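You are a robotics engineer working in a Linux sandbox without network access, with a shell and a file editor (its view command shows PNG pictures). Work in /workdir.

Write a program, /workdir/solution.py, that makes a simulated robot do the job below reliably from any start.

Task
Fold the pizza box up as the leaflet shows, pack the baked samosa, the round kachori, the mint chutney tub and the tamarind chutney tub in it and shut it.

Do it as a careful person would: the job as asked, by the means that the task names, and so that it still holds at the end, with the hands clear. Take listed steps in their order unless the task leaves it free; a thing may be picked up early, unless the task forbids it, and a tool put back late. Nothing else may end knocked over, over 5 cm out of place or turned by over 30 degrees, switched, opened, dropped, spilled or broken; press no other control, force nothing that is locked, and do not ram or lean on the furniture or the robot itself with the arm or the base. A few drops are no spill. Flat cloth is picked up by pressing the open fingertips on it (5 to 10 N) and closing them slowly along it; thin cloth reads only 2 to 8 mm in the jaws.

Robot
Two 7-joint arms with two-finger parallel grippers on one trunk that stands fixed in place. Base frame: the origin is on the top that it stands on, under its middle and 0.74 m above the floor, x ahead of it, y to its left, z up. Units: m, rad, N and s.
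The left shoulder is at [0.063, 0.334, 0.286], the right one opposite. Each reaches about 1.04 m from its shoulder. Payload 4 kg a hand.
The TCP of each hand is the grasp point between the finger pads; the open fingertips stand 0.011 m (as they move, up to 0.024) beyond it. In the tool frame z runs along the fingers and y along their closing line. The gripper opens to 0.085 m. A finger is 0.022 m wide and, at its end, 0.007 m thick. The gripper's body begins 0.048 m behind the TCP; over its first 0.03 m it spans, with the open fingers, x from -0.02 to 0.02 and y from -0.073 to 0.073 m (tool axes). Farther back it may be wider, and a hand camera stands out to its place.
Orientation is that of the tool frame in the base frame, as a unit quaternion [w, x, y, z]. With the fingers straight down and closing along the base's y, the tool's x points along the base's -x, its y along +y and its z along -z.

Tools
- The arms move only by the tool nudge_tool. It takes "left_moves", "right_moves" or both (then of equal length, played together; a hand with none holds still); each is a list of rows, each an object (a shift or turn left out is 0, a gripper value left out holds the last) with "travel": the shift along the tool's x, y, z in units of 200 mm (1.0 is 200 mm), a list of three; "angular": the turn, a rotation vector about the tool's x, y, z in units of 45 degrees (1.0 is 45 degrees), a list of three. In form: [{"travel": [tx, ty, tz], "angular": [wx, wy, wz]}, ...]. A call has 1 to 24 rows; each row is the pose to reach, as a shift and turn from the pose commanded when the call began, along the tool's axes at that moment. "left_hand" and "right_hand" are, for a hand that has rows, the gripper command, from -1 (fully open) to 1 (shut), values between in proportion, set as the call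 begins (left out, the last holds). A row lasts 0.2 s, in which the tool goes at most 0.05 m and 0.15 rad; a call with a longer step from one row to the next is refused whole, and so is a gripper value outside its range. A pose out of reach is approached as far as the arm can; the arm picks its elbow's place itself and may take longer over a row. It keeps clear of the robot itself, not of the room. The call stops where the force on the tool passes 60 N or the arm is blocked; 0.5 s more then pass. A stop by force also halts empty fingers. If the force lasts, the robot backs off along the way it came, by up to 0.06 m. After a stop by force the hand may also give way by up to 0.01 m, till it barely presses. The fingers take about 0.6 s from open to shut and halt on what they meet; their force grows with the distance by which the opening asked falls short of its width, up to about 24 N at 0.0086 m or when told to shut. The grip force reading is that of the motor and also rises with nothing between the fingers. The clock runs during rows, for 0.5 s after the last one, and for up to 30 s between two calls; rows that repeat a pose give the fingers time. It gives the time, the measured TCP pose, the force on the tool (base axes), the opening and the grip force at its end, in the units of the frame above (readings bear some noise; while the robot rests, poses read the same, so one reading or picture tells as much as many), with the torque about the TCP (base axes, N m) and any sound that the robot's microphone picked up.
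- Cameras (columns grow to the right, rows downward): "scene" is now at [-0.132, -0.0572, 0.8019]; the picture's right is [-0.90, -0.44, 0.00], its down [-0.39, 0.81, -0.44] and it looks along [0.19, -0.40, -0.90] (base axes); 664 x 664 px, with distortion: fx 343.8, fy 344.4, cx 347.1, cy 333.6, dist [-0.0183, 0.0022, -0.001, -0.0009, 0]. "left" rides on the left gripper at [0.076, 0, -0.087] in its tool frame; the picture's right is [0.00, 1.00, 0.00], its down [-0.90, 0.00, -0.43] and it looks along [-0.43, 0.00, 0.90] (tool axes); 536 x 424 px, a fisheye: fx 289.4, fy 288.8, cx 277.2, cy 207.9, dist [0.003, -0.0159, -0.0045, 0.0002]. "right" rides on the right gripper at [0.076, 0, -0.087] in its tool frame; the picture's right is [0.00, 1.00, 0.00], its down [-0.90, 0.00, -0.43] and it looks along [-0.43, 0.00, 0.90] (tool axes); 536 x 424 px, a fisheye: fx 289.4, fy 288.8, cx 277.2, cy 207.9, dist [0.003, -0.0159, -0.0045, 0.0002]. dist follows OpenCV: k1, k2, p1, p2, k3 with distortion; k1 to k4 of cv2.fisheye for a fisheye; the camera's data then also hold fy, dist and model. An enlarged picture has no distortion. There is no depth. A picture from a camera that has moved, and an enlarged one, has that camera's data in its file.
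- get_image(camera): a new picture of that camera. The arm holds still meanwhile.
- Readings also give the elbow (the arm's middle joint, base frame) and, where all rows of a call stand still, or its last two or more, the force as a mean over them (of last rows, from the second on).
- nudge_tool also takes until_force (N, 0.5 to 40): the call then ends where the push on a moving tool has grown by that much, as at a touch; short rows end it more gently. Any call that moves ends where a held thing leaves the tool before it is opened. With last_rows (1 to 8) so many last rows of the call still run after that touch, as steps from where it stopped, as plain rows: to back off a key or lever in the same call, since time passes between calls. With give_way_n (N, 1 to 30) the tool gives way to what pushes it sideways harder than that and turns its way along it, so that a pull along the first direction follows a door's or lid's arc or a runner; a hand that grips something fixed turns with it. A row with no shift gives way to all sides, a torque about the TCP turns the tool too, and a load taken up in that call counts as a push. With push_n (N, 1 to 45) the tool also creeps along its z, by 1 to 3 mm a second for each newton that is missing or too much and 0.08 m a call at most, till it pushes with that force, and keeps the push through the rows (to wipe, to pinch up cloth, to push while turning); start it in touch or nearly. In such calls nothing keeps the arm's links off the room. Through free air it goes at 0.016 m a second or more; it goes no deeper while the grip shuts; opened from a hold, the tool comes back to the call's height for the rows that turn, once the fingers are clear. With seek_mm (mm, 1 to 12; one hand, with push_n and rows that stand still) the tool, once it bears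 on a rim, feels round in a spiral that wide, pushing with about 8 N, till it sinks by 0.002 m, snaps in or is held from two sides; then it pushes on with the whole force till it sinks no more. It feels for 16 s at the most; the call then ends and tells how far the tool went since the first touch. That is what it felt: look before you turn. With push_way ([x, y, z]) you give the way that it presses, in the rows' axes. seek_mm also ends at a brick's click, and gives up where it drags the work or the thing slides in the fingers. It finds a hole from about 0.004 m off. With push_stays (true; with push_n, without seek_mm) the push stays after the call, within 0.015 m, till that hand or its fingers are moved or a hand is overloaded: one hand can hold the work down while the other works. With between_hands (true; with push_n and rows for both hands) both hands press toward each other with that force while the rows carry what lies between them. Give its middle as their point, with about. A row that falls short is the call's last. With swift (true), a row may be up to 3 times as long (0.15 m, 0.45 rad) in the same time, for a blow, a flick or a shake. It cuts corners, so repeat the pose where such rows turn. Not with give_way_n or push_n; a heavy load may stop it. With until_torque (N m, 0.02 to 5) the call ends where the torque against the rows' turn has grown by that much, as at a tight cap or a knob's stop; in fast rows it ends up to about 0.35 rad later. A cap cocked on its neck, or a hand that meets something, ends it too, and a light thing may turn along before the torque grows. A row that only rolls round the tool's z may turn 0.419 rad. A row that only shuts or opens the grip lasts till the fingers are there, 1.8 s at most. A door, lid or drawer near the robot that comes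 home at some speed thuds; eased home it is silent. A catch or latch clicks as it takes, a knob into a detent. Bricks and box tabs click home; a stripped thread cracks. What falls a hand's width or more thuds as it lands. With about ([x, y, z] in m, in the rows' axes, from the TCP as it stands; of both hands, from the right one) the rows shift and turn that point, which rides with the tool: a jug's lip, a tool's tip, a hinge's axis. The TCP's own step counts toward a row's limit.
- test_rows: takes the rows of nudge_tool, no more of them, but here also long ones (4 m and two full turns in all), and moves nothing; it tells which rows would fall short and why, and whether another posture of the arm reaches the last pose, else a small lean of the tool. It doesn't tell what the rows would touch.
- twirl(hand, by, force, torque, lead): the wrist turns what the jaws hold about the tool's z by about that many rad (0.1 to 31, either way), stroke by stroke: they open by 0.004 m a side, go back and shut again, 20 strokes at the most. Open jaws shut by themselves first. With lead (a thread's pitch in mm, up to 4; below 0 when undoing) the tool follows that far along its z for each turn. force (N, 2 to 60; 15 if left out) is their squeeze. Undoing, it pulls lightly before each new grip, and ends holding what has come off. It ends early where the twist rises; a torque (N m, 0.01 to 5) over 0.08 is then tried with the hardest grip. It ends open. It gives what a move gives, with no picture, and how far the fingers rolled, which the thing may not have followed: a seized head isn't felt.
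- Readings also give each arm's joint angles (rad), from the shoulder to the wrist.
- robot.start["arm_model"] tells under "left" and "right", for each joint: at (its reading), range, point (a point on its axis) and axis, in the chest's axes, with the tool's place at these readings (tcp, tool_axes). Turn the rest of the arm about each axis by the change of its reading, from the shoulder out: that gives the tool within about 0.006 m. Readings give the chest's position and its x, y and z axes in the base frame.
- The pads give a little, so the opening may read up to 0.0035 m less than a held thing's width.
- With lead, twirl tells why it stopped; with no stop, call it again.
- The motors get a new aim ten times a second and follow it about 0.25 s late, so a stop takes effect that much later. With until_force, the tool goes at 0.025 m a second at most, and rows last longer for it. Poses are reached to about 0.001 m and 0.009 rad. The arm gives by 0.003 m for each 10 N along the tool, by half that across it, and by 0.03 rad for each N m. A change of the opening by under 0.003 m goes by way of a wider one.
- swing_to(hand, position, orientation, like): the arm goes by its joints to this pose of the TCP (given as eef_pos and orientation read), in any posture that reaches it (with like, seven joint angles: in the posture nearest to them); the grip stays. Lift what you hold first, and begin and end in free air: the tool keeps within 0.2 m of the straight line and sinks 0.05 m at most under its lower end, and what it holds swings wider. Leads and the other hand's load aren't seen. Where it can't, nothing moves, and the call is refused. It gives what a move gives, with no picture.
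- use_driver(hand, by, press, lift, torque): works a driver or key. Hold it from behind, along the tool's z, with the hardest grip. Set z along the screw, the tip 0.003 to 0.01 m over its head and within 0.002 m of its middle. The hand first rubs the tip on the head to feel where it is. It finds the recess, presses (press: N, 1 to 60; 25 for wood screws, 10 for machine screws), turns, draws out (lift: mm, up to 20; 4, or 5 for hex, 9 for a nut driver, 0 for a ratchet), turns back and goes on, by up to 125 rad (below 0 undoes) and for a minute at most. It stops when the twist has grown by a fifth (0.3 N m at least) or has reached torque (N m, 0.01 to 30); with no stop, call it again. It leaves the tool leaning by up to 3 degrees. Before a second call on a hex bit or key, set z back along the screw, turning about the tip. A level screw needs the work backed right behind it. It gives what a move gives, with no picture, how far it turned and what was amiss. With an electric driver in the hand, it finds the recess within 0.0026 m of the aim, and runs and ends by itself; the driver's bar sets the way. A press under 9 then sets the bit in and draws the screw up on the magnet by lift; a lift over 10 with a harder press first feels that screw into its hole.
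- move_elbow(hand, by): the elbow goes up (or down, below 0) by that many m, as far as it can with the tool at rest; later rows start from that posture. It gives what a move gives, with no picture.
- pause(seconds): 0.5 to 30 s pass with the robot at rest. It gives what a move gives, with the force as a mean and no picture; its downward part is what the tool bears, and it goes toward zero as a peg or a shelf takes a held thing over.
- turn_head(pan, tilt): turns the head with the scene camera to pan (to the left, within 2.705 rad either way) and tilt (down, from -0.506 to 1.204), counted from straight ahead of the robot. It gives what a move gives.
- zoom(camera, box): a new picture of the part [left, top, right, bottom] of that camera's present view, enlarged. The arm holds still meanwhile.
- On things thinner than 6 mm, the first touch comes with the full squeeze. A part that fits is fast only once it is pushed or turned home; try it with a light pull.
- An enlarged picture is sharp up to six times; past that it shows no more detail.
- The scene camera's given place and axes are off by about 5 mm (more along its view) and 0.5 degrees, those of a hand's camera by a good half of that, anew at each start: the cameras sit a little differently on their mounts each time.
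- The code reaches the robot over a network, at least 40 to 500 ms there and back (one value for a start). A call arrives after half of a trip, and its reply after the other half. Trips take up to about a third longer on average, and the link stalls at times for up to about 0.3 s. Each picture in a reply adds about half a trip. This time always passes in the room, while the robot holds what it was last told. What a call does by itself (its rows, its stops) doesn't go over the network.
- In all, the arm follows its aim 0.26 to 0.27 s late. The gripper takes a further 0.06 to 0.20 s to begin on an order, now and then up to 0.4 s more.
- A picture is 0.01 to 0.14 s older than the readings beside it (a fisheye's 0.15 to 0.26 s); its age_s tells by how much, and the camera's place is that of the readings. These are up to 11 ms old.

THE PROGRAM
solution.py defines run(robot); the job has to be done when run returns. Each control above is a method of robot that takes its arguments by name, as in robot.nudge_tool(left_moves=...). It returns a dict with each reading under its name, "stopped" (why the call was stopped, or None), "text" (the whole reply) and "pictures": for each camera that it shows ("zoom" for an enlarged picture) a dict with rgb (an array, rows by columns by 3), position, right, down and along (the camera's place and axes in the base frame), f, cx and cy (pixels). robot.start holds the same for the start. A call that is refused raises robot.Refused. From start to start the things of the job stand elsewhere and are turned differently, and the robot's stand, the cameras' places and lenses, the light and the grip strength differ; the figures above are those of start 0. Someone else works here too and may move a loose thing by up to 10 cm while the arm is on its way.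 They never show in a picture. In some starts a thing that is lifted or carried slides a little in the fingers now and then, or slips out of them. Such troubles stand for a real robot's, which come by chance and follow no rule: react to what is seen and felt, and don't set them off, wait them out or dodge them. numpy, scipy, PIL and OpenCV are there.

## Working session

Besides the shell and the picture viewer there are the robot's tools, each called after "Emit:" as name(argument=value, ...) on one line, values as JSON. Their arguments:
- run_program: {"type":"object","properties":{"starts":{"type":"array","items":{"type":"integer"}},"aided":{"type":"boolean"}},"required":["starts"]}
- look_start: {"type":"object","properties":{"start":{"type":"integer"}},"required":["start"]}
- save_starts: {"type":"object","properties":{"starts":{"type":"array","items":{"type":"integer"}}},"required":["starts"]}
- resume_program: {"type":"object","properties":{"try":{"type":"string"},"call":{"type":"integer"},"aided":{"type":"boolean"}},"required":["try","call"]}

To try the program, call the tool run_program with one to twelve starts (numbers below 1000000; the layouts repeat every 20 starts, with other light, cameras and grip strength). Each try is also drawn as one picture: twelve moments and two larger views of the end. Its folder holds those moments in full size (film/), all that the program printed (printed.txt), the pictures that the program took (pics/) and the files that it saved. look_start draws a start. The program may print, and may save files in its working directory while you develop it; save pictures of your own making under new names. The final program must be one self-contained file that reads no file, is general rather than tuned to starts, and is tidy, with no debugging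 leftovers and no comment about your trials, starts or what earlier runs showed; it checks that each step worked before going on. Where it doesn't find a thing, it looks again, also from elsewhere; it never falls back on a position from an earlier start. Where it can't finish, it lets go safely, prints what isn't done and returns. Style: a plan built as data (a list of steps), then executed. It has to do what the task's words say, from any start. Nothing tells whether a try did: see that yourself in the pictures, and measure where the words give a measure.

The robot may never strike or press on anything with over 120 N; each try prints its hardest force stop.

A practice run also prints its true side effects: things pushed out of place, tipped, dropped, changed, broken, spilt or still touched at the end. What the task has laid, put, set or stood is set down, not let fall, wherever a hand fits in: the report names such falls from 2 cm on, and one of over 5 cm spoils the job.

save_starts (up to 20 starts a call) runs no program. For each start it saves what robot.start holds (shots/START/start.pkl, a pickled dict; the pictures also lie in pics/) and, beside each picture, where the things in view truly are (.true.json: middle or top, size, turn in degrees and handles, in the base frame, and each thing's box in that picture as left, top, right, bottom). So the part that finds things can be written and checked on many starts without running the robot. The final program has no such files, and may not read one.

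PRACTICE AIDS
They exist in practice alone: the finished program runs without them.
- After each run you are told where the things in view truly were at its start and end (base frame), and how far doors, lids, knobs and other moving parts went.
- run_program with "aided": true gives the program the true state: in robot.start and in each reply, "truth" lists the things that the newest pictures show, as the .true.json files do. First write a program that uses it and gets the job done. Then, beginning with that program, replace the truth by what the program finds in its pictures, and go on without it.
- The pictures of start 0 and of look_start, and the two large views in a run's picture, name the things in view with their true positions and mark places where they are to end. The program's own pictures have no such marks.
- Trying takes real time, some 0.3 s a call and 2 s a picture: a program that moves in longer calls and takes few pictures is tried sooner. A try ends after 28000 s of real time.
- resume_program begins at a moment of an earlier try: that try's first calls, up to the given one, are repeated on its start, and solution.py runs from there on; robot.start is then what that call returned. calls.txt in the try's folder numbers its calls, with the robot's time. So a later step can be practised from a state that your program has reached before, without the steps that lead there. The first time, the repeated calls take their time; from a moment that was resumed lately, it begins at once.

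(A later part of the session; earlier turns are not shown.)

```bash
cd /workdir/dev; cat src/60_folds.py
```

```text
# ---------------------------------------------------------------- two hands on the box

HOLD_FORCE = 33.0                # with which the holding hand presses the box on the counter
GENTLY = 0.004                   # length of a row that lands a finger on something hard


class Grip:
    """One hand at work on the box. Its poses and forces are in the box's frame."""

    def __init__(self, rig, choice, origin):
        self.rig, self.hand, self.style, self.origin = rig, choice.hand, choice.style, origin
        self.way_in, self.way_out = list(inv(origin) @ choice.poses), []

    def go(self, poses, stride=0.046, width=None):
        self.rig.go(self.hand, self.origin @ np.array(poses), width, stride)

    def aim(self):
        return inv(self.origin) @ self.rig.aim[self.hand]

    def pose(self):
        return inv(self.origin) @ self.rig.pose(self.hand)

    def force(self):
        return self.rig.force(self.hand) @ self.origin[:3, :3]

    def land(self):
        """Set the shut fingers down at the end of the way in."""
        *above, spot = self.way_in
        self.way_out = self.way_in[::-1]
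        self.go(above[1:] + line(above[-1], raised(spot, -0.012), 1.5 * GENTLY), stride=0.025)
        if self.force()[2] < 3:
            raise Failed("the box was not felt under the holding hand")

    def leave(self):
        if self.way_out:
            self.rig.move(self.hand, self.origin @ np.array(self.way_out), stride=0.04)

    def strain(self):
        return (self.pose() - self.aim())[:3, 3]

    def press(self, force, sideways=(0, 0), seconds=0):
        """Press down with this force, or as hard as the arm can, while leaning against a sideways push.

        A crease sets the more, the longer it is pressed.
        """
        turn = self.origin[:3, :3]
        give = turn.T @ self.rig.arms[self.hand].give(self.rig.joints(self.hand)) @ turn
        for _ in range(4):
            wanted = self.strain() + give @ ((*sideways, force) - self.force())
            step = self.strain() - wanted * min(1, MOST_STRAIN / norm(wanted))
            if norm(step) < 0.0025:
                break
            self.way_out.insert(0, self.aim())
            self.go([shift(*step * min(1, 0.016 / norm(step))) @ self.aim()], stride=0.008)
        if seconds:
            self.rig.call("pause", seconds=seconds)

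    def catch_edge(self, finger, reach, push):
        """Slide a fingertip along the counter till it pushes on a panel's edge with about this force.

        finger(u, z) is the tool u out and z up from the panel's crease. Returns the edge's u, how far
        the aim has to lie beyond it for each newton, and the z that keeps the fingertip on the counter.
        """
        down, lean = -0.003, (push - 3) / STIFFNESS + 0.003
        outward = (finger(1, 0) - finger(0, 0))[:3, 3]
        self.go([finger(reach + 0.009, z) for z in (0.012, 0.005, 0.002, 0, down)], stride=0.03)
        down += np.clip((self.force()[2] - 4) / STIFFNESS, -0.0015, 0.001)
        for _ in range(4):
            self.go([finger(reach - lean, down)], stride=GENTLY)
            force = self.force() @ outward
            if force > 0.9 * push:
                edge = reach + (self.pose() - finger(reach, 0))[:3, 3] @ outward
                return edge, (edge - reach + lean) / force, down
            lean += min((1.1 * push - force) / STIFFNESS * 1.4, 0.006)
        raise Failed("the panel's edge was not felt")

    def lift_edge(self, finger, reach, push, scrub):
        """Lift a panel that lies flat to 65 degrees.

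        Friction on the edge lifts it at first, by the angle scrub. The panel then springs back to a
        little above the counter, and the fingertip takes it again, now from below its edge.
        """
        edge, give, down = self.catch_edge(finger, reach, push)
        lean = 1.1 * push * give

        def arc(inward, sink, angles):
            return [finger((edge - inward) * cos(a), max((edge - inward) * sin(a) - sink, down)) for a in angles]

        clear = finger(edge + 0.005, 0.3 * reach * sin(scrub))
        self.go(arc(lean, 0.002, scrub * np.array([0, 0.2, 0.45, 0.7, 1, 1, 0.65]))
                + [clear] + line(clear, finger(edge + 0.005, down), 0.8 * GENTLY))
        self.go([finger(edge, down)] + arc(0.8 * lean, 0.0045, (0, 8, 14, 21)) + arc(0.5 * lean, 0.0045, (30, 41, 53, 65)))
        if self.force() @ (finger(1, 0) - finger(0, 0))[:3, 3] < 0.08 / reach:
            raise Failed("its edge slipped off the finger")


# ---------------------------------------------------------------- the folds
# A style lists the values that a pose may be varied by, each with its cost in metres of clearance.

LEANS = {0: 0, 12: 0.004, -12: 0.004, 24: 0.012, -24: 0.012}
STOOPS = {0: 0, 9: 0.007, 18: 0.022}
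FLIPS = {1: 0, -1: 0}
TURNS = dict.fromkeys(range(0, 360, 30), 0)
TILTS = {15: 0, 27: 0.001, 37: 0.003, 46: 0.005, 55: 0.009}


def poker(spot, lean, stoop, flip):
    """The shut tool with its narrow side facing along -x of the spot and its lowest corner on the spot."""
    return (spot @ rx(lean) @ ry(-stoop) @ shift(PAD_HALF, PAD_THICK * np.sign(lean), tip_length(0))
            @ rz(90 + 90 * flip) @ DOWN)


def presser(turn, tilt):
    """The shut tool, tilted towards a heading, with its lowest edge at the origin."""
    return rz(turn) @ ry(tilt) @ DOWN @ shift(PAD_HALF * np.sign(tilt), 0, -tip_length(0))


class Fold:
    """A fold that one hand makes while the other holds the box down, planned in the box's frame.

    A kind of fold says by which styles and path the working hand goes, which panels it touches, where the
    other may press, what states the box passes through, and which outcomes a look has to tell apart,
    the wanted one first.
    """

    footing = 0.03               # how far inside the counter's edge the holding hand must press
    push = 6                     # with which the holding hand leans against the working one; 0 if a light hold will do
    ranges = 0.98, 0.94          # how far from their shoulders the working and the holding hand are strong enough
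    together = slice(None)       # the working hand's poses that the holding hand has to be clear of
    width = 0.0                  # the widest opening of the working hand

    def __init__(self, name, angles):
        self.name, self.box = name, Box(np.eye(4), angles)
        self.held, self.crease, self.reach = self.box, self.box.crease(name), length_of(name)
        self.describe()
        self.passes = [self.held] + [self.held.folded(state) for state in self.states]
        self.bulk = np.concatenate([box.points() for box in self.passes])

    def work(self):
        return Ways(self.path, self.styles, self.width).avoiding([self.held], self.touched, slack=0.012, first_ball=4)

    def holds(self):
        def path(spot, turn, tilt):
            return [shift(*spot, CARD + z) @ presser(turn, tilt) for z in (0.075, 0.012, 0)]

        return Ways(path, [self.spots, TURNS, TILTS]).avoiding(self.passes, ["floor"])

    def finger(self, style, u, z):
        """The tool with its fingertip u out and z up from the crease."""
        return poker(self.crease @ shift(u, style[0], z), *style[1:4])

    def take_hold(self, holder):
        holder.land()

    def tighten(self, holder):
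        if self.push:
            holder.press(HOLD_FORCE, -self.push * self.crease[:2, 0])

    def is_made(self, angles):
        return angles[self.name] > self.least

    def remedy(self, angles):
        """The kind of fold to make again when this one has left the box like this."""
        return None


class Flap(Fold):
    """A flat panel is lifted by its edge and pressed right over; it springs back by about half."""

    def on_arc(self, style, angle):
        radius = self.reach - 0.0085
        return self.finger(style, radius * cos(angle) + 0.0015 * sin(angle), radius * sin(angle) - 0.0015 * cos(angle))

    def path(self, *style):
        return [self.finger(style, self.reach + 0.01, 0.08), self.finger(style, self.reach + 0.01, 0),
                self.on_arc(style, 90), self.on_arc(style, self.most), raised(self.on_arc(style, 90), 0.05)]

    def lift(self, worker):
        style = worker.style
        if self.box.angles[self.name] < 22:
            worker.lift_edge(functools.partial(self.finger, style), self.reach, 15, 32)
        else:
            worker.go([self.finger(style, self.reach + 0.01, 0.008)] + [self.on_arc(style, a) for a in range(13, 66, 13)], 0.03)


class Side(Flap):
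    most, least = 175, 80

    def describe(self):
        ears = [self.name.replace("side", end + " ear") for end in ("front", "back")]
        self.touched = [self.name] + ears
        self.styles = [{0: 0, 0.03: 0.006, -0.03: 0.006, 0.06: 0.015, -0.06: 0.015}, LEANS, STOOPS, FLIPS]
        self.spots = {(-self.crease[0, 0] * x, y): 0.3 * abs(y) for x in (0.01, 0.04) for y in (-0.03, 0, 0.03)}
        self.states = [{self.name: angle, **dict.fromkeys(ears, -35 * (angle > 90))} for angle in (50, 92, 160)]
        self.outcomes = [self.states[1]] + [{self.name: angle} for angle in (0, 15, 35, 60)]

    def make(self, worker, holder):
        style = worker.style
        self.lift(worker)
        worker.go([self.on_arc(style, a) for a in (78, 92, 106, 120, 134)]
                  + [self.finger(style, -0.042, 0.022), self.finger(style, -0.049, 0.010)])
        worker.press(28, seconds=7.5)
        worker.go([self.finger(style, -0.046, 0.006), self.finger(style, -0.044, 0.018)], stride=0.015)
        worker.go([self.on_arc(style, a) for a in range(145, 60, -13)] + [self.finger(style, 0.03, 0.1)])


class Wing(Flap):
    """The holding hand presses the lid flat, which rocks the tray up behind it."""

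    most, rest, least = 168, 100, 85

    def describe(self):
        box = self.box.folded({"lid": self.box.angles["lid"] / 2})
        self.held = box.moved(box.folded({"back wall": 0, "lid": 0}).panels()["lid"] @ inv(box.panels()["lid"]))
        self.crease, self.touched = self.held.crease(self.name), [self.name, "lid"]
        side = round(self.crease[0, 0])
        self.styles = [{-side * y: 0.2 * abs(y + 0.01) for y in (0.01, -0.01, -0.035)}, LEANS, STOOPS, FLIPS]
        self.states = [{self.name: angle} for angle in (self.rest, self.most)]
        self.outcomes = [{self.name: angle} for angle in (self.rest, 0, 0.25 * self.rest, 0.5 * self.rest)]

    def holds(self):
        wall, lid = self.box.angles["back wall"], self.box.angles["lid"]
        slopes = [(a, lid) for a in np.linspace(wall + 22, 0, 7)] + [(0, 4), (0, 0)]
        lids = [self.box.folded({"back wall": a, "lid": b}).panels()["lid"] for a, b in slopes]

        def path(spot, turn, tilt):
            return [shift(*place(pose, (*spot, CARD / 2))) @ presser(turn, tilt) for pose in lids]

        ways = Ways(path, [{(0.085, 0): 0, (0.085, 0.015): 0.001, (0.085, -0.015): 0.001}, TURNS, TILTS])
        return ways.avoiding(self.passes, ["lid", "back wall"])

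    def make(self, worker, holder):
        style = worker.style
        self.lift(worker)
        worker.go([self.on_arc(style, a) for a in [*range(78, self.most, 14), self.most]])
        if self.most > 160:
            worker.press(14, seconds=3)
        worker.go([self.on_arc(style, a) for a in np.arange(self.most - 14, 0.36 * self.most, -13)]
                  + [self.finger(style, 0.045, 0.05), self.finger(style, 0.045, 0.1)])


class LidFlap(Wing):
    """The flap gets only half a fold: its spring against the front wall is what keeps the lid shut."""

    most, rest, least = 110, 53, 35


class Ear(Fold):
    """An ear is swept round almost to its side wall, so that it springs back to about square.

    The fingertip keeps low and turns with the ear: a higher push would tip the wall and jam the ear.
    """

    most, seconds, rest, least = 162, 0, 84, 55
    push, ranges = 0, (np.inf, np.inf)

    def describe(self):
        self.side, self.end = (1 if "right" in self.name else -1), (-1 if "front" in self.name else 1)
        self.first = 20 if self.box.angles[self.name] > 70 else -68
        self.touched = [self.name, PANELS[self.name].parent]
        self.styles = [{(0, 0): 0.004, (10, 0): 0, (20, 0): 0, (30, 0): 0.004, (20, 10): 0.008, (30, 10): 0.008}, FLIPS]
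        self.spots = {(x, -self.end * y): 0 for x in (-0.04, 0, 0.04) for y in (0, 0.03)}
        self.states = [{self.name: angle} for angle in (self.rest, 30, 125)]
        self.outcomes = [{self.name: angle} for angle in (self.rest, -35, -15)]

    def finger(self, style, angle, radius=0.038, z=0.007):
        (lean, inward), flip = style
        side, end = self.side, self.end
        along, normal = np.array([-side * sin(angle), end * cos(angle), 0]), np.array([side * cos(angle), end * sin(angle), 0])
        turn = rx(-end * lean) @ ry(-side * inward) @ rz(side * end * np.clip(angle, -25, 140) + 90 + 90 * flip) @ DOWN
        depth, low = np.abs(np.array([normal, (0, 0, 1)]) @ turn[:3, :2]) @ (PAD_HALF, PAD_THICK)
        tip = (side * 0.0915, end * 0.0935, z + low) + radius * along + (depth + CARD / 2) * normal
        return shift(*tip) @ turn @ shift(z=-tip_length(0))

    def path(self, *style):
        return ([self.finger(style, self.first, 0.05, z) for z in (0.08, 0.007)]
                + [self.finger(style, a) for a in np.linspace(max(self.first, -25), self.most, 6)] + [self.finger(style, 60, z=0.08)])

    def make(self, worker, holder):
        finger = functools.partial(self.finger, worker.style)
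        worker.go([finger(self.first, 0.05), finger(self.first + 18, 0.044)]
                  + [finger(a) for a in [*range(self.first + 34, self.most, 14), self.most]], stride=0.03)
        if self.seconds:
            worker.rig.call("pause", seconds=self.seconds)
        worker.go([finger(a) for a in range(146, 60, -14)] + [finger(60, z=0.08)], stride=0.03)


class FirmEar(Ear):
    """A back ear is set past square, so that it cannot hold the back wall down.

    That takes a push which the side walls stand only after the front wall has locked them.
    """

    most, seconds, rest = 172, 6, 98


class Front(Fold):
    """The front wall is stood up and the inner wall rolled down over the ears till its tabs click in.

    A shut fingertip sets the creases. The tabs then have to scrape over the floor, with more force than
    the box can be held against, so the jaws squeeze the two walls together.
    """

    span = 0.1067                # from the front crease to the inner wall's edge
    thick = 0.0097               # of the finished wall
    least, width, locked = 75, 0.055, False

    def describe(self):
        self.touched = FRONT_STRIP
        self.styles = [{0: 0}, {0: 0, 12: 0.004, -12: 0.004, 24: 0.02, -24: 0.02}, {0: 0}, FLIPS, FLIPS]
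        self.spots = {(x, y): 0.04 * abs(x) for x in (-0.04, 0, 0.04) for y in (0.025, 0.05)}
        self.states = [dict(zip(FRONT_STRIP, angles)) for angles in ((45, 0, 0), (90, 10, 10), (90, 70, 50))]
        self.outcomes = [dict(zip(FRONT_STRIP, angles)) for angles in ((90, 90, 90), (0, 0, 0), (20, 8, 8), (35, 20, 20), (45, 50, 42))]
        self.outcomes[0].update({side + part: 90 for side in HANDS for part in (" side", " front ear")})

    def stroke(self, style, *points):
        """The shut fingertip at points (u, z) in mm."""
        return [self.finger(style, u / 1000, z / 1000) for u, z in points]

    def straddle(self, style, width, *points):
        """The jaws open across the wall, with the inner pad at points (u, z) in mm."""
        hold = rx(style[1]) @ shift(0, PAD_HALF * np.sign(style[1]), tip_length(width)) @ rz(90 * style[4]) @ DOWN
        return [self.crease @ shift(u / 1000 + width / 2, 0, z / 1000) @ hold for u, z in points]

    def path(self, *style):
        return (self.stroke(style, (117, 100), (117, 0), (60, 70), (-21, 90), (-59, 32), (-45, 110))
                + self.straddle(style, self.width, (40, 66), (-33, 14), (-33, 110)))

    def make(self, worker, holder):
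        if self.box.angles["wall top"] < 30:
            self.roll(worker)
        for _ in range(3):
            if not self.locked:
                self.squeeze(worker)
                self.locked = worker.rig.clicks >= 2

    def is_made(self, angles):
        return self.locked and super().is_made(angles)

    def roll(self, worker):
        stroke = functools.partial(self.stroke, worker.style)
        if self.box.angles["front wall"] < 12:
            worker.lift_edge(functools.partial(self.finger, worker.style), self.span, 12, 24)
        else:
            worker.go(stroke((117, 6), (95, 12), (85, 40), (65, 65), (40, 84)), stride=0.03)
        worker.go(stroke((12, 90), (-20, 92), (-38, 82), (-44, 64), (-50, 46), (-68, 36), (-56, 18), (-50, 11)), stride=0.012)
        worker.go(stroke((-58, 20), (-66, 36), (-55, 60), (-45, 110)), stride=0.02)

    def squeeze(self, worker):
        straddle = functools.partial(self.straddle, worker.style)
        worker.go(straddle(self.width, (40, 110), (40, 66)), width=self.width)
        worker.go(straddle(self.width, (10, 66), (-15, 64), (-24, 54), (-32, 42), (-34, 28), (-30, 16), (-26, 8)), stride=0.012)
        worker.go(straddle(0.027, (-25, 6)), width=0.027)
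        for u in (-9, -6, -3, 0, 3):
            worker.go(straddle(self.thick, (u, 6)), width=0.0)
            if worker.rig.opening(worker.hand) < self.thick + 0.001 or norm(worker.force()) > 15:
                break
        middle = 1000 * place(inv(self.crease), worker.pose()[:3, 3])[0]
        worker.go(straddle(self.thick, (middle - 5, 6)))
        worker.go(straddle(0.03, (middle - 15, 10)), width=0.03)
        worker.go(straddle(0.03, (middle - 15, 70)), stride=0.025)
        worker.go(straddle(0, *[(middle - 1.5, z) for z in (70, 70, 70, 59, 55, 52, 49)]), width=0.0, stride=0.02)
        if worker.force()[2] > 3:
            worker.press(20, seconds=0.5)
        worker.go(straddle(0, (middle, 60), (middle, 120)))


class Lid(Fold):
    """The back wall and the lid are stood up; they spring back more than half way.

    Friction on its edge lifts the lid off the counter, so that a slanting finger gets under it.
    """

    hinge, span = length_of("back wall"), length_of("lid") + length_of("flap")
    least, ranges = 10, (np.inf, 0.94)

    def describe(self):
        self.touched = ["flap", "lid"]
        self.styles = [{0: 0, 0.04: 0.004, -0.04: 0.004}, LEANS, FLIPS, {35: 0, 25: 0.008}]
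        self.spots = {(x, y): 0.04 * abs(x) for x in (-0.04, 0, 0.04) for y in (-0.04, -0.01)}
        self.states = [{"back wall": angle, "lid": 26} for angle in (0, 40, 80)]
        self.outcomes = [{"back wall": wall, "lid": lid, "flap": flap} for wall, lid, flap in ((26, 15, 11), (0, 0, 0), (0, 10, 8), (0, 28, 11), (0, 50, 11))]

    def finger(self, style, u, z):
        return poker(self.crease @ shift(self.hinge + u, style[0], z), style[1], 0, style[2])

    def under(self, style, wall, lid=None, radius=0.208, below=0.015):
        lid = min(14 + wall, 24) if lid is None else lid
        u, z = self.hinge * cos(wall) + radius * cos(wall + lid), self.hinge * sin(wall) + radius * sin(wall + lid)
        return poker(self.crease @ shift(u, style[0], z - below * cos(wall + lid)), style[1], -style[3], style[2])

    def path(self, *style):
        under = functools.partial(self.under, style)
        return [self.finger(style, self.span + 0.01, 0.08), self.finger(style, self.span + 0.01, 0), under(0, 0, self.span + 0.02, -0.03),
                under(30), under(60), under(92), under(20, radius=self.span + 0.03, below=-0.02)]

    def remedy(self, angles):
        return FirmEar if angles["lid"] > 18 else None

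    def raise_edge(self, worker):
        """Lift the lid under a light push. If the flap buckles instead, bend it till its edge stays off the counter."""
        finger = functools.partial(self.finger, worker.style)
        edge, give, down = worker.catch_edge(finger, self.span, 9)

        def arc(inward, angles):
            return [finger((edge - inward) * cos(a), max((edge - inward) * sin(a) - 0.003, down)) for a in angles]

        worker.go(arc(6.5 * give, (0, 1.5, 5, 10, 15)), stride=0.035)
        if worker.force()[1] > 2:
            worker.go(arc(6.5 * give, (24, 34, 27)) + arc(0, [18]) + arc(-0.007, [11]), stride=0.035)
        else:
            worker.go([finger(edge + 0.008, z) for z in (0.05, 0.012, 0.005, 0.002, 0, down)], stride=0.03)
            worker.go([finger(edge - inward, z) for inward, z in ((13 * give, down), (13 * give + 0.003, 0.012), (0.018, 0.02),
                                                                  (0.03, 0.028), (0.015, 0.02), (-0.005, 0.02))], stride=0.005)

    def make(self, worker, holder):
        under, span = functools.partial(self.under, worker.style), self.span
        if self.box.angles["lid"] < 8 and self.box.angles["flap"] < 22:
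            self.raise_edge(worker)
        slant = 2 * PAD_HALF * sin(worker.style[3]) + 0.002
        worker.go([under(0, 0, span + 0.03, -0.028), under(0, 0, span + 0.02, -slant), under(0, 0, 0.21, -slant)]
                  + [under(a) for a in (0, 10, 20, 32, 44, 56, 68, 80, 88, 92, 92, 92)], stride=0.035)
        worker.go([under(a) for a in range(80, 19, -12)]
                  + [under(18, radius=span + 0.03), under(20, radius=span + 0.03, below=-0.06)], stride=0.04)


class Shut(Fold):
    """One hand swings the lid over and presses it down. The other stops the box from sliding, then tucks the flap in."""

    footing, together, push, ranges = -np.inf, slice(-2, None), 0, (np.inf, np.inf)

    def describe(self):
        self.first = min(self.box.angles["back wall"] + 0.8 * self.box.angles["lid"], 56)
        self.touched = LID_STRIP
        self.styles = [LEANS, {0: 0, -10: 0.004}, FLIPS]
        self.states = [self.swung(angle) for angle in (60, 90, 120, 150, 180)]
        self.outcomes = [{"back wall": wall, "lid": lid, "flap": flap} for wall, lid, flap in
                         ((89, 93, 87), (20, 10, 53), (40, 25, 55), (50, 45, 58), (70, 60, 60), (88, 70, 70))]

    @staticmethod
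    def swung(angle):
        wall = min(90, angle, 50 + (angle - 50) * 0.68)
        return {"back wall": wall, "lid": angle - wall}

    def behind(self, style, angle, radius=None, below=None):
        """The finger on the back of the lid at this angle, on its edge at first and then nearer its hinge."""
        radius = radius or np.interp(angle, (88, 98, 128, 160), (length_of("lid"), 0.16, 0.125, 0.1))
        below = (0.018 * (angle < 90) if below is None else below) - 2 * PAD_HALF * max(0, sin(angle - 180 - style[1]))
        lid = self.box.folded(self.swung(angle)).panels()["lid"]
        return poker(shift(*place(lid, (radius, 0, -CARD / 2)) - (0, 0, below)) @ rz(90), *style)

    @staticmethod
    def before(style, y, z):
        return poker(shift(0, y, z - 2 * PAD_HALF * sin(style[1])) @ rz(-90), *style)

    def path(self, *style):
        return [self.behind(style, self.first, 0.205, below) for below in (-0.07, 0.025)] + [self.behind(style, a) for a in (60, 88, 130, 180)]

    def holds(self):
        def path(*style):
            return [self.before(style, y, z) for y, z in ((-0.125, 0.11), (-0.125, 0.025), (-0.14, 0.085), (-0.068, 0.059))]

        return Ways(path, [LEANS, {-10: 0, -20: 0.004}, FLIPS]).avoiding([self.box], slack=0.012, first_ball=4)

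    def is_made(self, angles):
        return angles["back wall"] + angles["lid"] > 174

    def take_hold(self, holder):
        holder.way_out = [self.before(holder.style, -0.13, 0.12)]
        holder.go([self.before(holder.style, y, 0.025) for y in (-0.125, -0.1)], stride=0.025)

    def make(self, worker, holder):
        behind, before = functools.partial(self.behind, worker.style), functools.partial(self.before, holder.style)

        def crease_at(angle):
            return 0.095 + length_of("lid") * cos(angle)

        worker.go([worker.way_in[1]] + [behind(a) for a in [*np.linspace(self.first, 58, 4), *range(68, 119, 10)]], stride=0.025)
        holder.go([before(-0.125, 0.03), before(-0.14, 0.085)], stride=0.025)
        worker.go([behind(a) for a in (128, 138, 148, 160)], stride=0.02)
        holder.go([before(-0.112, 0.077), before(-0.098, 0.065), before(crease_at(160) + 0.008, 0.059)], stride=0.012)
        for angle, over in ((166, 0.008), (171, 0.007), (176, 0.003)):
            holder.go([before(crease_at(angle) + over, 0.059)], stride=0.006)
            worker.go([behind(angle)], stride=0.006)
        holder.go([before(-0.115, 0.062), before(-0.125, 0.12)], stride=0.02)
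        worker.go([behind(180)], stride=0.006)
        worker.press(14, seconds=2)
        worker.go([behind(180, below=-0.01), behind(180, below=-0.1)], stride=0.02)
```

```bash
cd /workdir/dev; cat src/50_plan.py src/70_schedule.py
```

```text
# ---------------------------------------------------------------- choosing hands and routes

Choice = namedtuple("Choice", "score hand style poses balls")
Stance = namedtuple("Stance", "pose joints balls")
Move = namedtuple("Move", "hand rows width")
APART = 0.02                     # the least gap between the two arms
SNUG = 0.005                     # the least gap between an arm and anything else
ROOMY = 0.03                     # a gap beyond which more room is of no use
HIGH = 0.34                      # a TCP at this height is clear of everything on the counter
LIFTING = 5                      # rows that stand for the lifting of an elbow


class Ways:
    """The ways for a hand to do something: path(*style) for all combinations of styles (value: cost)."""

    def __init__(self, path, styles, width=0.0):
        self.styles, self.width = list(itertools.product(*styles)), width
        self.costs = np.array([sum(options[value] for options, value in zip(styles, style)) for style in self.styles])
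        self.poses = np.array([path(*style) for style in self.styles])
        knuckles = hand_at(self.poses, width)[..., 4:, 2] - hand_balls(width)[4:, 3]
        self.room = knuckles.min((1, 2)) + 0.012

    def avoiding(self, boxes, touched=(), slack=0.0, first_ball=0):
        """Keep the hand off all panels of these boxes but the touched ones."""
        centres, radii = hand_at(self.poses, self.width)[..., first_ball:, :], hand_balls(self.width)[first_ball:, 3]
        for box in boxes:
            self.room = np.minimum(self.room, (box.distance(centres, touched) - radii).min((1, 2)) + slack)
        return self


@functools.cache
def rests(hand):
    """Ways for a hand to wait high up on its own side."""
    spots = {(0.42, 0.30): 0, (0.38, 0.55): 0.01, (0.25, 0.72): 0.02, (0.08, 0.82): 0.03, (0.50, 0.12): 0, (0.30, 0.08): 0.01}
    return Ways(lambda spot, yaw: [shift(spot[0], SIDE[hand] * spot[1], HIGH) @ rz(yaw) @ DOWN], [spots, dict.fromkeys((0, 90, 180, 270), 0)])


def crossings(start, goal, height, bow):
    """Rows up to a height, across in a bow away from the robot, and down, with the wrist turning either way."""
    top = [raised(pose, max(0, height - pose[2, 3])) for pose in (start, goal)]
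    for turns in (0, -np.sign(wrap(lean_and_yaw(goal)[1] - lean_and_yaw(start)[1]))):
        across = line(*top, 0.036 if bow else 0.046, turns)
        arch = bow * np.sin(np.linspace(0, np.pi, len(across) + 1))[1:]
        yield ((line(start, top[0]) if top[0][2, 3] > start[2, 3] else [])
               + [shift(out) @ pose for out, pose in zip(arch, across)]
               + (line(top[1], goal) if top[1][2, 3] > goal[2, 3] else []))


class Planner:
    """Finds which hand does what, and collision-free routes there."""

    def __init__(self, rig, scene):
        self.rig, self.scene, self.failed = rig, scene, Counter()

    def room(self, hand, balls, skip=()):
        """Least gap of each posture (..., b, 4) from the robot's body, the clutter and the snacks."""
        gap = (self.scene.distance(balls[..., :3], skip) - balls[..., 3]).min(-1)
        for fixed, near in ((np.r_[TRUNK, self.rig.arms[OTHER[hand]].stub], 2), (self.rig.arms[hand].stub, 10)):
            moving = balls[..., :-near, :]
            gap = np.minimum(gap, gaps(moving.reshape(-1, *moving.shape[-2:]), fixed[None]).reshape(gap.shape))
        return gap

    def rank(self, hand, ways, origin=np.eye(4), skip=(), keep=12, allowed=None, within=np.inf):
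        """The best of the ways, laid out from an origin, that this hand can reach with room to spare.

        Ways like those that were frowned on count for less.
        """
        arm, poses = self.rig.arms[hand], origin @ ways.poses
        elbows, spare = arm.elbow_up(poses)
        spare = np.minimum(spare, (within - norm((tips(poses) - arm.shoulder)[..., :2], axis=-1)) / 4).min(1)
        fit = np.flatnonzero((spare > 0.005) & (ways.room > SNUG) & (allowed(poses) if allowed else True))
        if not len(fit):
            return []
        balls = arm.balls(poses[fit], elbows[fit], ways.width)
        room = np.minimum(self.room(hand, balls, skip).min(1), ways.room[fit])
        costs = ways.costs[fit] + [0.012 * self.failed[hand, ways.styles[i][-2:]] for i in fit]
        scores = np.minimum(room, ROOMY) + np.minimum(spare[fit], ROOMY) / 2 - costs
        return [Choice(scores[i], hand, ways.styles[fit[i]], poses[fit[i]], balls[i])
                for i in np.argsort(-scores) if room[i] > SNUG][:keep]

    def frown_on(self, *choices):
        self.failed.update((choice.hand, choice.style[-2:]) for choice in choices)

    def pair(self, fold, origin, skip=()):
        """The best (score, worker's choice, holder's choice) that go together, or None."""
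        def off_the_brink(poses):
            low = tips(poses)[..., 2] < 0.008
            return ~(low & (np.abs(self.scene.inland(tips(poses)) + 0.017) < 0.018)).any(1)

        def supported(poses):
            return self.scene.inland(tips(poses[:, -1])) > fold.footing

        found = []
        for hand in HANDS:
            workers = self.rank(hand, fold.work, origin, skip, 12, off_the_brink, fold.ranges[0])
            holders = workers and self.rank(OTHER[hand], fold.holds, origin, skip, 120, supported, fold.ranges[1])
            if holders:
                bodies = np.array([choice.balls[-1] for choice in holders])
                for worker in workers:
                    apart = gaps(worker.balls[fold.together], bodies).min(0) - APART
                    found += [(worker.score + holder.score + min(gap, ROOMY), worker, holder) for holder, gap in zip(holders, apart) if gap > 0]
        return max(found, key=lambda pair: pair[0], default=None)

    def stances(self):
        return {hand: Stance(self.rig.aim[hand], self.rig.joints(hand), self.rig.balls(hand)) for hand in HANDS}

    def route(self, stances, hand, poses, width, load=0.0):
        """Moves of one hand to poses[0], after which the other poses can follow, and the stances then; or None.

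        The elbow is lifted after each move. load is how far something held hangs below the TCP.
        """
        start, goal, side = stances[hand].pose, poses[0], SIDE[hand]
        arches = ((0, 0), (0.16, 0), (0.16, 0.12), (0.23, 0), (0.23, 0.12), (0.30, 0), (0.30, 0.12), (0.38, 0))
        direct = [rows for height, bow in arches for rows in crossings(start, goal, height, bow)]
        asides = [shift(*step) @ start for step in (-0.1 * start[:3, 2], (0, 0.12 * side, 0.04), (0.1, 0.05 * side, 0.04))]
        devious = [line(start, aside) + rows for aside in asides for height in (0.16, 0.32) for rows in crossings(aside, goal, height, 0)]
        tries = (self.best_route(stances, hand, [np.array_split(rows + [goal] * (legs - len(rows)), legs) for rows in routes], poses, width, load)
                 for routes, legs in ((direct, 1), (direct[:8] + devious, 2), (direct, 5)))
        return next(filter(None, tries), None)

    def best_route(self, stances, hand, routes, poses, width, load):
        arm, goal = self.rig.arms[hand], poses[0]
        lengths = [max(map(len, legs)) + LIFTING for legs in zip(*routes)]
        count, lifting = sum(lengths), [end - row - 1 for end in np.cumsum(lengths) for row in range(LIFTING)]
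        paths = np.array([[leg[min(row, len(leg) - 1)] for leg, length in zip(legs, lengths) for row in range(length)]
                          + through(goal, poses[1:], 0.1) for legs in routes])
        joints, elbows, misses = arm.follow(stances[hand].joints, paths, lifting)
        balls = arm.balls(paths, elbows, width)
        moving = balls[:, :count]
        cargo = paths[:, :count, :3, 3] - (0, 0, load / 2)
        gap = np.minimum(self.room(hand, moving), (self.scene.box.distance(moving[..., :3]) - moving[..., 3]).min(-1))
        gap = np.minimum(gap, np.minimum(self.scene.box.distance(cargo), self.scene.distance(cargo)) - 1.2 * load)
        apart = gaps(balls.reshape(-1, *balls.shape[2:]), stances[OTHER[hand]].balls[None]).reshape(len(routes), -1)
        apart -= APART + np.minimum(apart[:, :1] - APART - 0.012, 0) * (np.arange(apart.shape[1]) < 3)
        tight_ends = [least - 0.012 + 0.15 * norm(paths[:, :count, :3, 3] - end[:3, 3], axis=-1)
                      for least, end in ((gap[:, :1], stances[hand].pose), (gap[:, -1:].clip(0), goal))]
        gap = np.minimum(gap - np.minimum(*tight_ends).clip(None, 0), apart[:, :count] + 0.004).clip(None, ROOMY)
        slack = (arm.limits[:, 1] - np.abs(joints))[..., [0, 2, 4, 6]].min(2)
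        bent_back = (joints[:, count - 1:, 5].min(1) < 0.05) & (stances[hand].joints[5] > 0)
        good = ((misses.max(1) < 0.004) & (gap.min(1) > 0.008) & (apart.min(1) > -0.004) & ~bent_back
                & (slack[:, count - 1:].min(1) > 0.15) & (np.abs(np.diff(joints, axis=1)).max((1, 2)) < 0.5))
        if not good.any():
            return None
        merit = (np.sort(gap, axis=1)[:, :4].mean(1) + 0.02 * np.minimum(slack.min(1), 0.5)
                 - [0.0004 * sum(map(len, legs)) for legs in routes])
        best = np.argmax(np.where(good, merit, -np.inf))
        after = Stance(poses[-1], joints[best, -1], balls[best, -1])
        return [Move(hand, list(leg), None if load else width) for leg in routes[best]], {**stances, hand: after}

    def retreats(self, stances, hand, ways, origin=np.eye(4), keep_off=(), least_rows=0):
        """Routes to the best of some poses in free air that are clear of the other arm and of the balls to keep off."""
        others = np.r_[stances[OTHER[hand]].balls, np.reshape(keep_off, (-1, 4))]

        def merit(choice):
            rows = len(line(stances[hand].pose, choice.poses[0]))
            return choice.score + 0.04 * SIDE[hand] * choice.poses[0][1, 3] - 0.0008 * rows - (rows < least_rows)

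        choices = [choice for choice in self.rank(hand, ways, origin, keep=None) if gaps(choice.balls, others[None]).min() > APART + 0.03]
        return filter(None, (self.route(stances, hand, choice.poses, 0.0) for choice in sorted(choices, key=merit)[:-7:-1]))

    def approaches(self, stances, choice, width, load=0.0):
        """Moves that bring a hand to the start of its choice, the other making way if it has to, and the stances after."""
        other = OTHER[choice.hand]
        starts = [([], stances)] * bool(gaps(choice.balls, stances[other].balls[None]).min() > APART - 0.01)
        for aside, before in itertools.chain(starts, itertools.islice(self.retreats(stances, other, rests(other), keep_off=choice.balls), 2)):
            found = self.route(before, choice.hand, choice.poses, width, load)
            if found:
                yield aside + found[0], found[1]

    def can_swing(self, hand, posture):
        """Whether a hand can go by its joints to another posture without coming near anything."""
        arm = self.rig.arms[hand]
        poses, points, _ = arm.forward(np.linspace(self.rig.joints(hand), posture, 12))
        balls = arm.balls(poses, points[:, 3], self.rig.opening(hand))
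        return min(self.room(hand, balls).min(), (self.scene.box.distance(balls[..., :3]) - balls[..., 3]).min(),
                   gaps(balls, self.rig.balls(OTHER[hand])[None]).min()) > ROOMY


# ---------------------------------------------------------------- moving things about

SLANTS = {0: 0, 15: 0.002, -15: 0.002, 30: 0.006, -30: 0.006}
WALL_GRIP = 0.04                 # opening with which the jaws come down over a wall
GRASP, HOVER = 0.027, 0.09       # height of the TCP at a snack, and how far above that a snack is carried
LOOSE, LOAD = 0.066, 0.03        # opening that frees a snack, and how far a snack hangs below the TCP


@functools.cache
def fingertip(turn, tilt):
    return shift(y=0.06, z=CARD) @ presser(turn, tilt)


@functools.cache
def wall_grip(side, lean, flip):
    return shift(side * 0.093, 0, 0.022) @ rx(lean) @ shift(z=tip_length(0)) @ rz(90 * flip) @ DOWN


def walls_up(box):
    return {side: 0 for side, name in ((1, "right side"), (-1, "left side")) if box.angles[name] > 70}


def effort(start, goal):
    return norm(goal[:2, 3] - start[:2, 3]) + 0.002 * abs(wrap(heading(goal) - heading(start)))


def track(start, goal, count):
    """The poses of a thing that slides straight from start to goal."""
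    turn, travel = wrap(heading(goal) - heading(start)), goal[:3, 3] - start[:3, 3]
    return np.array([shift(*start[:3, 3] + s * travel) @ rz(heading(start) + s * turn) for s in np.linspace(0, 1, count)])


def slide_ways(box, goal):
    """Ways to slide the box: by a wall in the jaws or, while it is flat, under the fingertips."""
    stops = np.array([raised(box.pose, 0.08), *track(box.pose, goal, 5), raised(goal, 0.08)])
    if walls_up(box):
        return Ways(lambda *style: stops @ wall_grip(*style), [walls_up(box), LEANS, FLIPS], WALL_GRIP)
    return Ways(lambda *style: stops @ fingertip(*style), [TURNS, SLANTS])


def jaw_ways(spot, turns, width, box):
    """Ways for the jaws to come down on a spot and go up again."""
    def path(turn, tilt):
        return [spot @ shift(z=GRASP + z) @ turns[turn] @ ry(tilt) @ DOWN for z in (HOVER, 0, HOVER)]

    ways = Ways(path, [dict.fromkeys(range(len(turns)), 0), {tilt: 3 * cost for tilt, cost in SLANTS.items()}], width)
    return ways.avoiding([box], ["floor"], slack=0.008)


ROUND_GRASPS = [rz(turn) for turn in range(0, 360, 45)]
CORNER_GRASPS = [rz(corner) @ shift(0.004) @ rz(turn) for corner in (0, 120, 240) for turn in (90, -90)]


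# ---------------------------------------------------------------- the plan

Step = namedtuple("Step", "stage kind name")
PLAN = [                         # the steps of one stage may come in any order; those without a kind pack a snack
    Step(1, Side, "left side"), Step(1, Side, "right side"),
    Step(2, Ear, "left front ear"), Step(2, Ear, "right front ear"),
    Step(2, Ear, "left back ear"), Step(2, Ear, "right back ear"),
    Step(3, Front, "front wall"),
    Step(4, FirmEar, "left back ear"), Step(4, FirmEar, "right back ear"),
    Step(5, Lid, "back wall"),
    Step(6, Wing, "left wing"), Step(6, Wing, "right wing"), Step(6, LidFlap, "flap"),
    Step(7, None, "baked samosa"), Step(8, None, "round kachori"),
    Step(9, None, "mint chutney tub"), Step(10, None, "tamarind chutney tub"),
    Step(11, Shut, "lid"),
]
SLOTS = {name: shift(0.036 * x, 0.036 * y, CARD) for name, (x, y) in zip(SNACKS, ((-1, 1), (1, -1), (1, 1), (-1, -1)))}

Visit = namedtuple("Visit", "merit legs pose steps zone")
Mishap = namedtuple("Mishap", "step pose")


def gap_to(zone, places):
    """How far places on the counter are from a zone of discs (x, y, radius)."""
    return (cdist(places[..., :2], zone[:, :2]) - zone[:, 2]).min(1)


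def footprint(points):
    return np.c_[points[:, :2], np.full(len(points), 0.02)]


class Scheduler:
    """Works out where the box has to lie for each step. It leaves the snacks out of account: they can be moved."""

    def __init__(self, planner):
        self.planner, self.scene, self.mishaps = planner, planner.scene, []
        self.columns = np.array([TRUNK[0, :2]] + [arm.shoulder[:2] for arm in planner.rig.arms.values()])
        wanted = {step: step.kind(step.name, {}).outcomes[0] for step in PLAN if step.kind}
        self.folds = {step: step.kind(step.name, [item for other in wanted for item in wanted[other].items()
                                                  if other != step and other.stage <= step.stage]) for step in wanted}
        self.puts = [jaw_ways(slot, ROUND_GRASPS[1::2], LOOSE, self.folds[PLAN[-1]].box) for slot in SLOTS.values()]

    def clearance(self, points, poses):
        """How far the box's points are, at each pose, from the clutter, the robot's columns and from toppling off.

        Card that lies flat passes under the columns. A flat lid whose crease passes the counter's edge droops and catches there.
        """
        placed = points @ poses[:, :3, :3].swapaxes(1, 2) + poses[:, None, :3, 3]
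        columns = norm(placed[:, points[:, 2] > 0.008, None, :2] - self.columns, axis=-1).min(1, initial=1) - 0.055
        footing = np.minimum(self.scene.inland(poses[:, :3, 3]) - 0.04, self.scene.inland(placed.mean(1)) - 0.03)
        if points[points[:, 1] > 0.2, 2].min(initial=1) < 0.004:
            footing = np.minimum(footing, self.scene.inland(poses[:, :3, 3] + 0.148 * poses[:, :3, 1]) + 0.012)
        return np.c_[self.scene.clutter(placed).min(1), columns, footing]

    def can_slide(self, box, goal):
        gap = self.clearance(box.shape(), track(box.pose, goal, int(effort(box.pose, goal) / 0.015) + 2))
        if (gap < np.minimum(0.008, gap[0] - 0.003)).any():
            return False
        ways = slide_ways(box, goal)
        return any(choice.score > 0.02 for hand in HANDS for choice in self.planner.rank(hand, ways, skip=SNACKS, keep=1))

    def places(self, box):
        """Places that the box can be slid to, the nearest first, as (effort, poses on the way). Flat, it is not turned."""
        dice = np.random.default_rng(len(self.mishaps))
        count, turn = (2000, 120) if walls_up(box) else (6000, 0)
        scatter = dice.normal(size=(count, 3)) * dice.uniform(0.05, 1, (count, 1)) * (0.3, 0.5, turn)
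        poses = np.array([shift(x, y) @ box.pose @ rz(turn) for x, y, turn in scatter])
        poses = np.concatenate([part[self.clearance(box.shape(), part).min(1) > 0.012] for part in np.array_split(poses, 10)])
        _, spread = np.unique(np.round(np.c_[poses[:, :2, 3] / 0.025, poses[:, :2, 0] * 5]), axis=0, return_index=True)
        tree = [(0.0, [box.pose])]
        yield tree[0]
        for pose in sorted(poses[spread], key=lambda pose: effort(box.pose, pose)):
            links = sorted((spent + 0.15 + effort(way[-1], pose), effort(way[-1], pose), i) for i, (spent, way) in enumerate(tree))
            for spent, _, i in links[:3] + sorted(links[3:], key=lambda link: link[1])[:2]:
                if self.can_slide(Box(tree[i][1][-1], box.angles), pose):
                    tree.append((spent, tree[i][1] + [pose]))
                    yield tree[-1]
                    break

    def prospect(self, step, pose):
        """How well a step can be done with the box at this pose, and the zone that has to be free of snacks for it."""
        fold = self.folds[step]
        pair = self.clearance(fold.bulk, pose[None]).min() > 0.004 and self.planner.pair(fold, pose, SNACKS)
        if not pair:
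            return -1, None
        score, worker, holder = pair
        for ways in self.puts * (step.kind is Shut):
            score = min(score, 3 * max([put.score for hand in HANDS for put in self.planner.rank(hand, ways, pose, SNACKS)], default=-1))
        balls = np.r_[worker.balls.reshape(-1, 4), holder.balls.reshape(-1, 4)]
        zone = np.r_[footprint(place(pose, fold.bulk)), balls[balls[:, 2] - balls[:, 3] < 0.05][:, [0, 1, 3]]]
        return score - 0.025 * sum(mishap.step == step and effort(mishap.pose, pose) < 0.05 for mishap in self.mishaps), zone

    def visit(self, box, spent, way, todo, least):
        """What can be done after the box has been slid this way: as many of the next steps as score enough."""
        steps, scores, zones = [], [], []
        for _, stage in itertools.groupby(todo, key=lambda step: step.stage):
            stage = list(stage)
            for step in stage:
                score, zone = self.prospect(step, way[-1])
                if score > least:
                    steps, scores, zones = steps + [step], scores + [score], zones + [zone]
            if not set(stage) <= set(steps):
                break
        if not steps:
            return None
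        zones += [footprint(place(pose, box.shape())) for leg in zip(way, way[1:])
                  for pose in track(*leg, int(effort(*leg) / 0.04) + 2)]
        zone = np.concatenate(zones)
        snacks = np.array([pose[:2, 3] for pose in self.scene.snacks.values()])
        merit = (len(steps) + 10 * np.mean(scores) + 10 * min(scores) - spent * (2 if walls_up(box) else 4)
                 - 0.3 * (gap_to(zone, snacks) < 0.045).sum() - (gap_to(zone, self.columns) < 0.035).sum())
        return Visit(merit, way[1:], way[-1], steps, zone)

    def schedule(self, todo):
        """The visits that get these steps done. The snacks are packed where the box is going to be shut."""
        box, visits, folds = self.scene.box, [], [step for step in todo if step.kind]
        while folds:
            for least in (0.055, 0.0):
                found = filter(None, (self.visit(box, spent, way, folds, least) for spent, way in self.places(box)))
                visit = max(itertools.islice(found, 25), key=lambda visit: visit.merit, default=None)
                if visit:
                    break
            else:
                if visits:
                    return visits
                raise Failed(f"there is no place where the hands can work on the {folds[0].name}")
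            box = Box(visit.pose, box.angles)
            for step in visit.steps:
                box = box.folded(self.folds[step].outcomes[0])
            folds = [step for step in folds if step not in visit.steps]
            visits.append(visit._replace(steps=[step for step in todo if step in visit.steps or not (step.kind or folds)]))
        return visits

    def transfers(self, name, start, goal):
        """(score, pick, put) for the ways to take a snack from start to goal, the best first."""
        grasps = CORNER_GRASPS if name == "baked samosa" else ROUND_GRASPS
        ends = jaw_ways(start, grasps, OPEN, self.scene.box), jaw_ways(goal, ROUND_GRASPS, LOOSE, self.scene.box)
        found = []
        for hand in HANDS:
            picks, puts = [self.planner.rank(hand, ways, skip=[name], keep=40) for ways in ends]
            found += [(pick.score + put.score - 0.01 * effort(pick.poses[0], put.poses[0]), pick, put)
                      for pick in picks for put in puts if pick.style[1] == put.style[1]]
        return sorted(found, key=lambda transfer: -transfer[0])

    def free_spots(self, name, zones, slot):
        """Spots to put a snack aside on, the best first: outside as many zones as may be, and within reach of its slot."""
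        scene, start = self.scene, self.scene.snacks[name]
        spots = GROUND[::3, ::3].reshape(-1, 3)
        spots = spots[(scene.inland(spots) > 0.05) & (scene.distance(spots + (0, 0, 0.02), [name]) > 0.06)
                      & (cdist(spots[:, :2], self.columns).min(1) > 0.11) & (spots[:, 0] > 0.03)
                      & (norm(spots - start[:3, 3], axis=1) < 1.3)
                      & (gap_to(np.r_[zones[0], footprint(scene.box.points())], spots) > 0.06)]
        costs = (norm(spots - start[:3, 3], axis=1) + norm(spots - slot[:3, 3], axis=1)
                 + sum(0.5 * (gap_to(zone, spots) < 0.06) for zone in zones))
        found, relays = [], 0
        for i in np.argsort(costs):
            there = all(norm(spots[i] - spots[j]) > 0.05 for _, j in found) and self.transfers(name, start, shift(*spots[i]))
            if there:
                onward = self.transfers(name, shift(*spots[i]), slot)
                found.append((10 * there[0][0] + (10 * onward[0][0] if onward else -2) - costs[i], i))
                relays += bool(onward)
            if relays == 8 or len(found) == 30:
                break
        return [shift(*spots[i]) for _, i in sorted(found, reverse=True)]
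```

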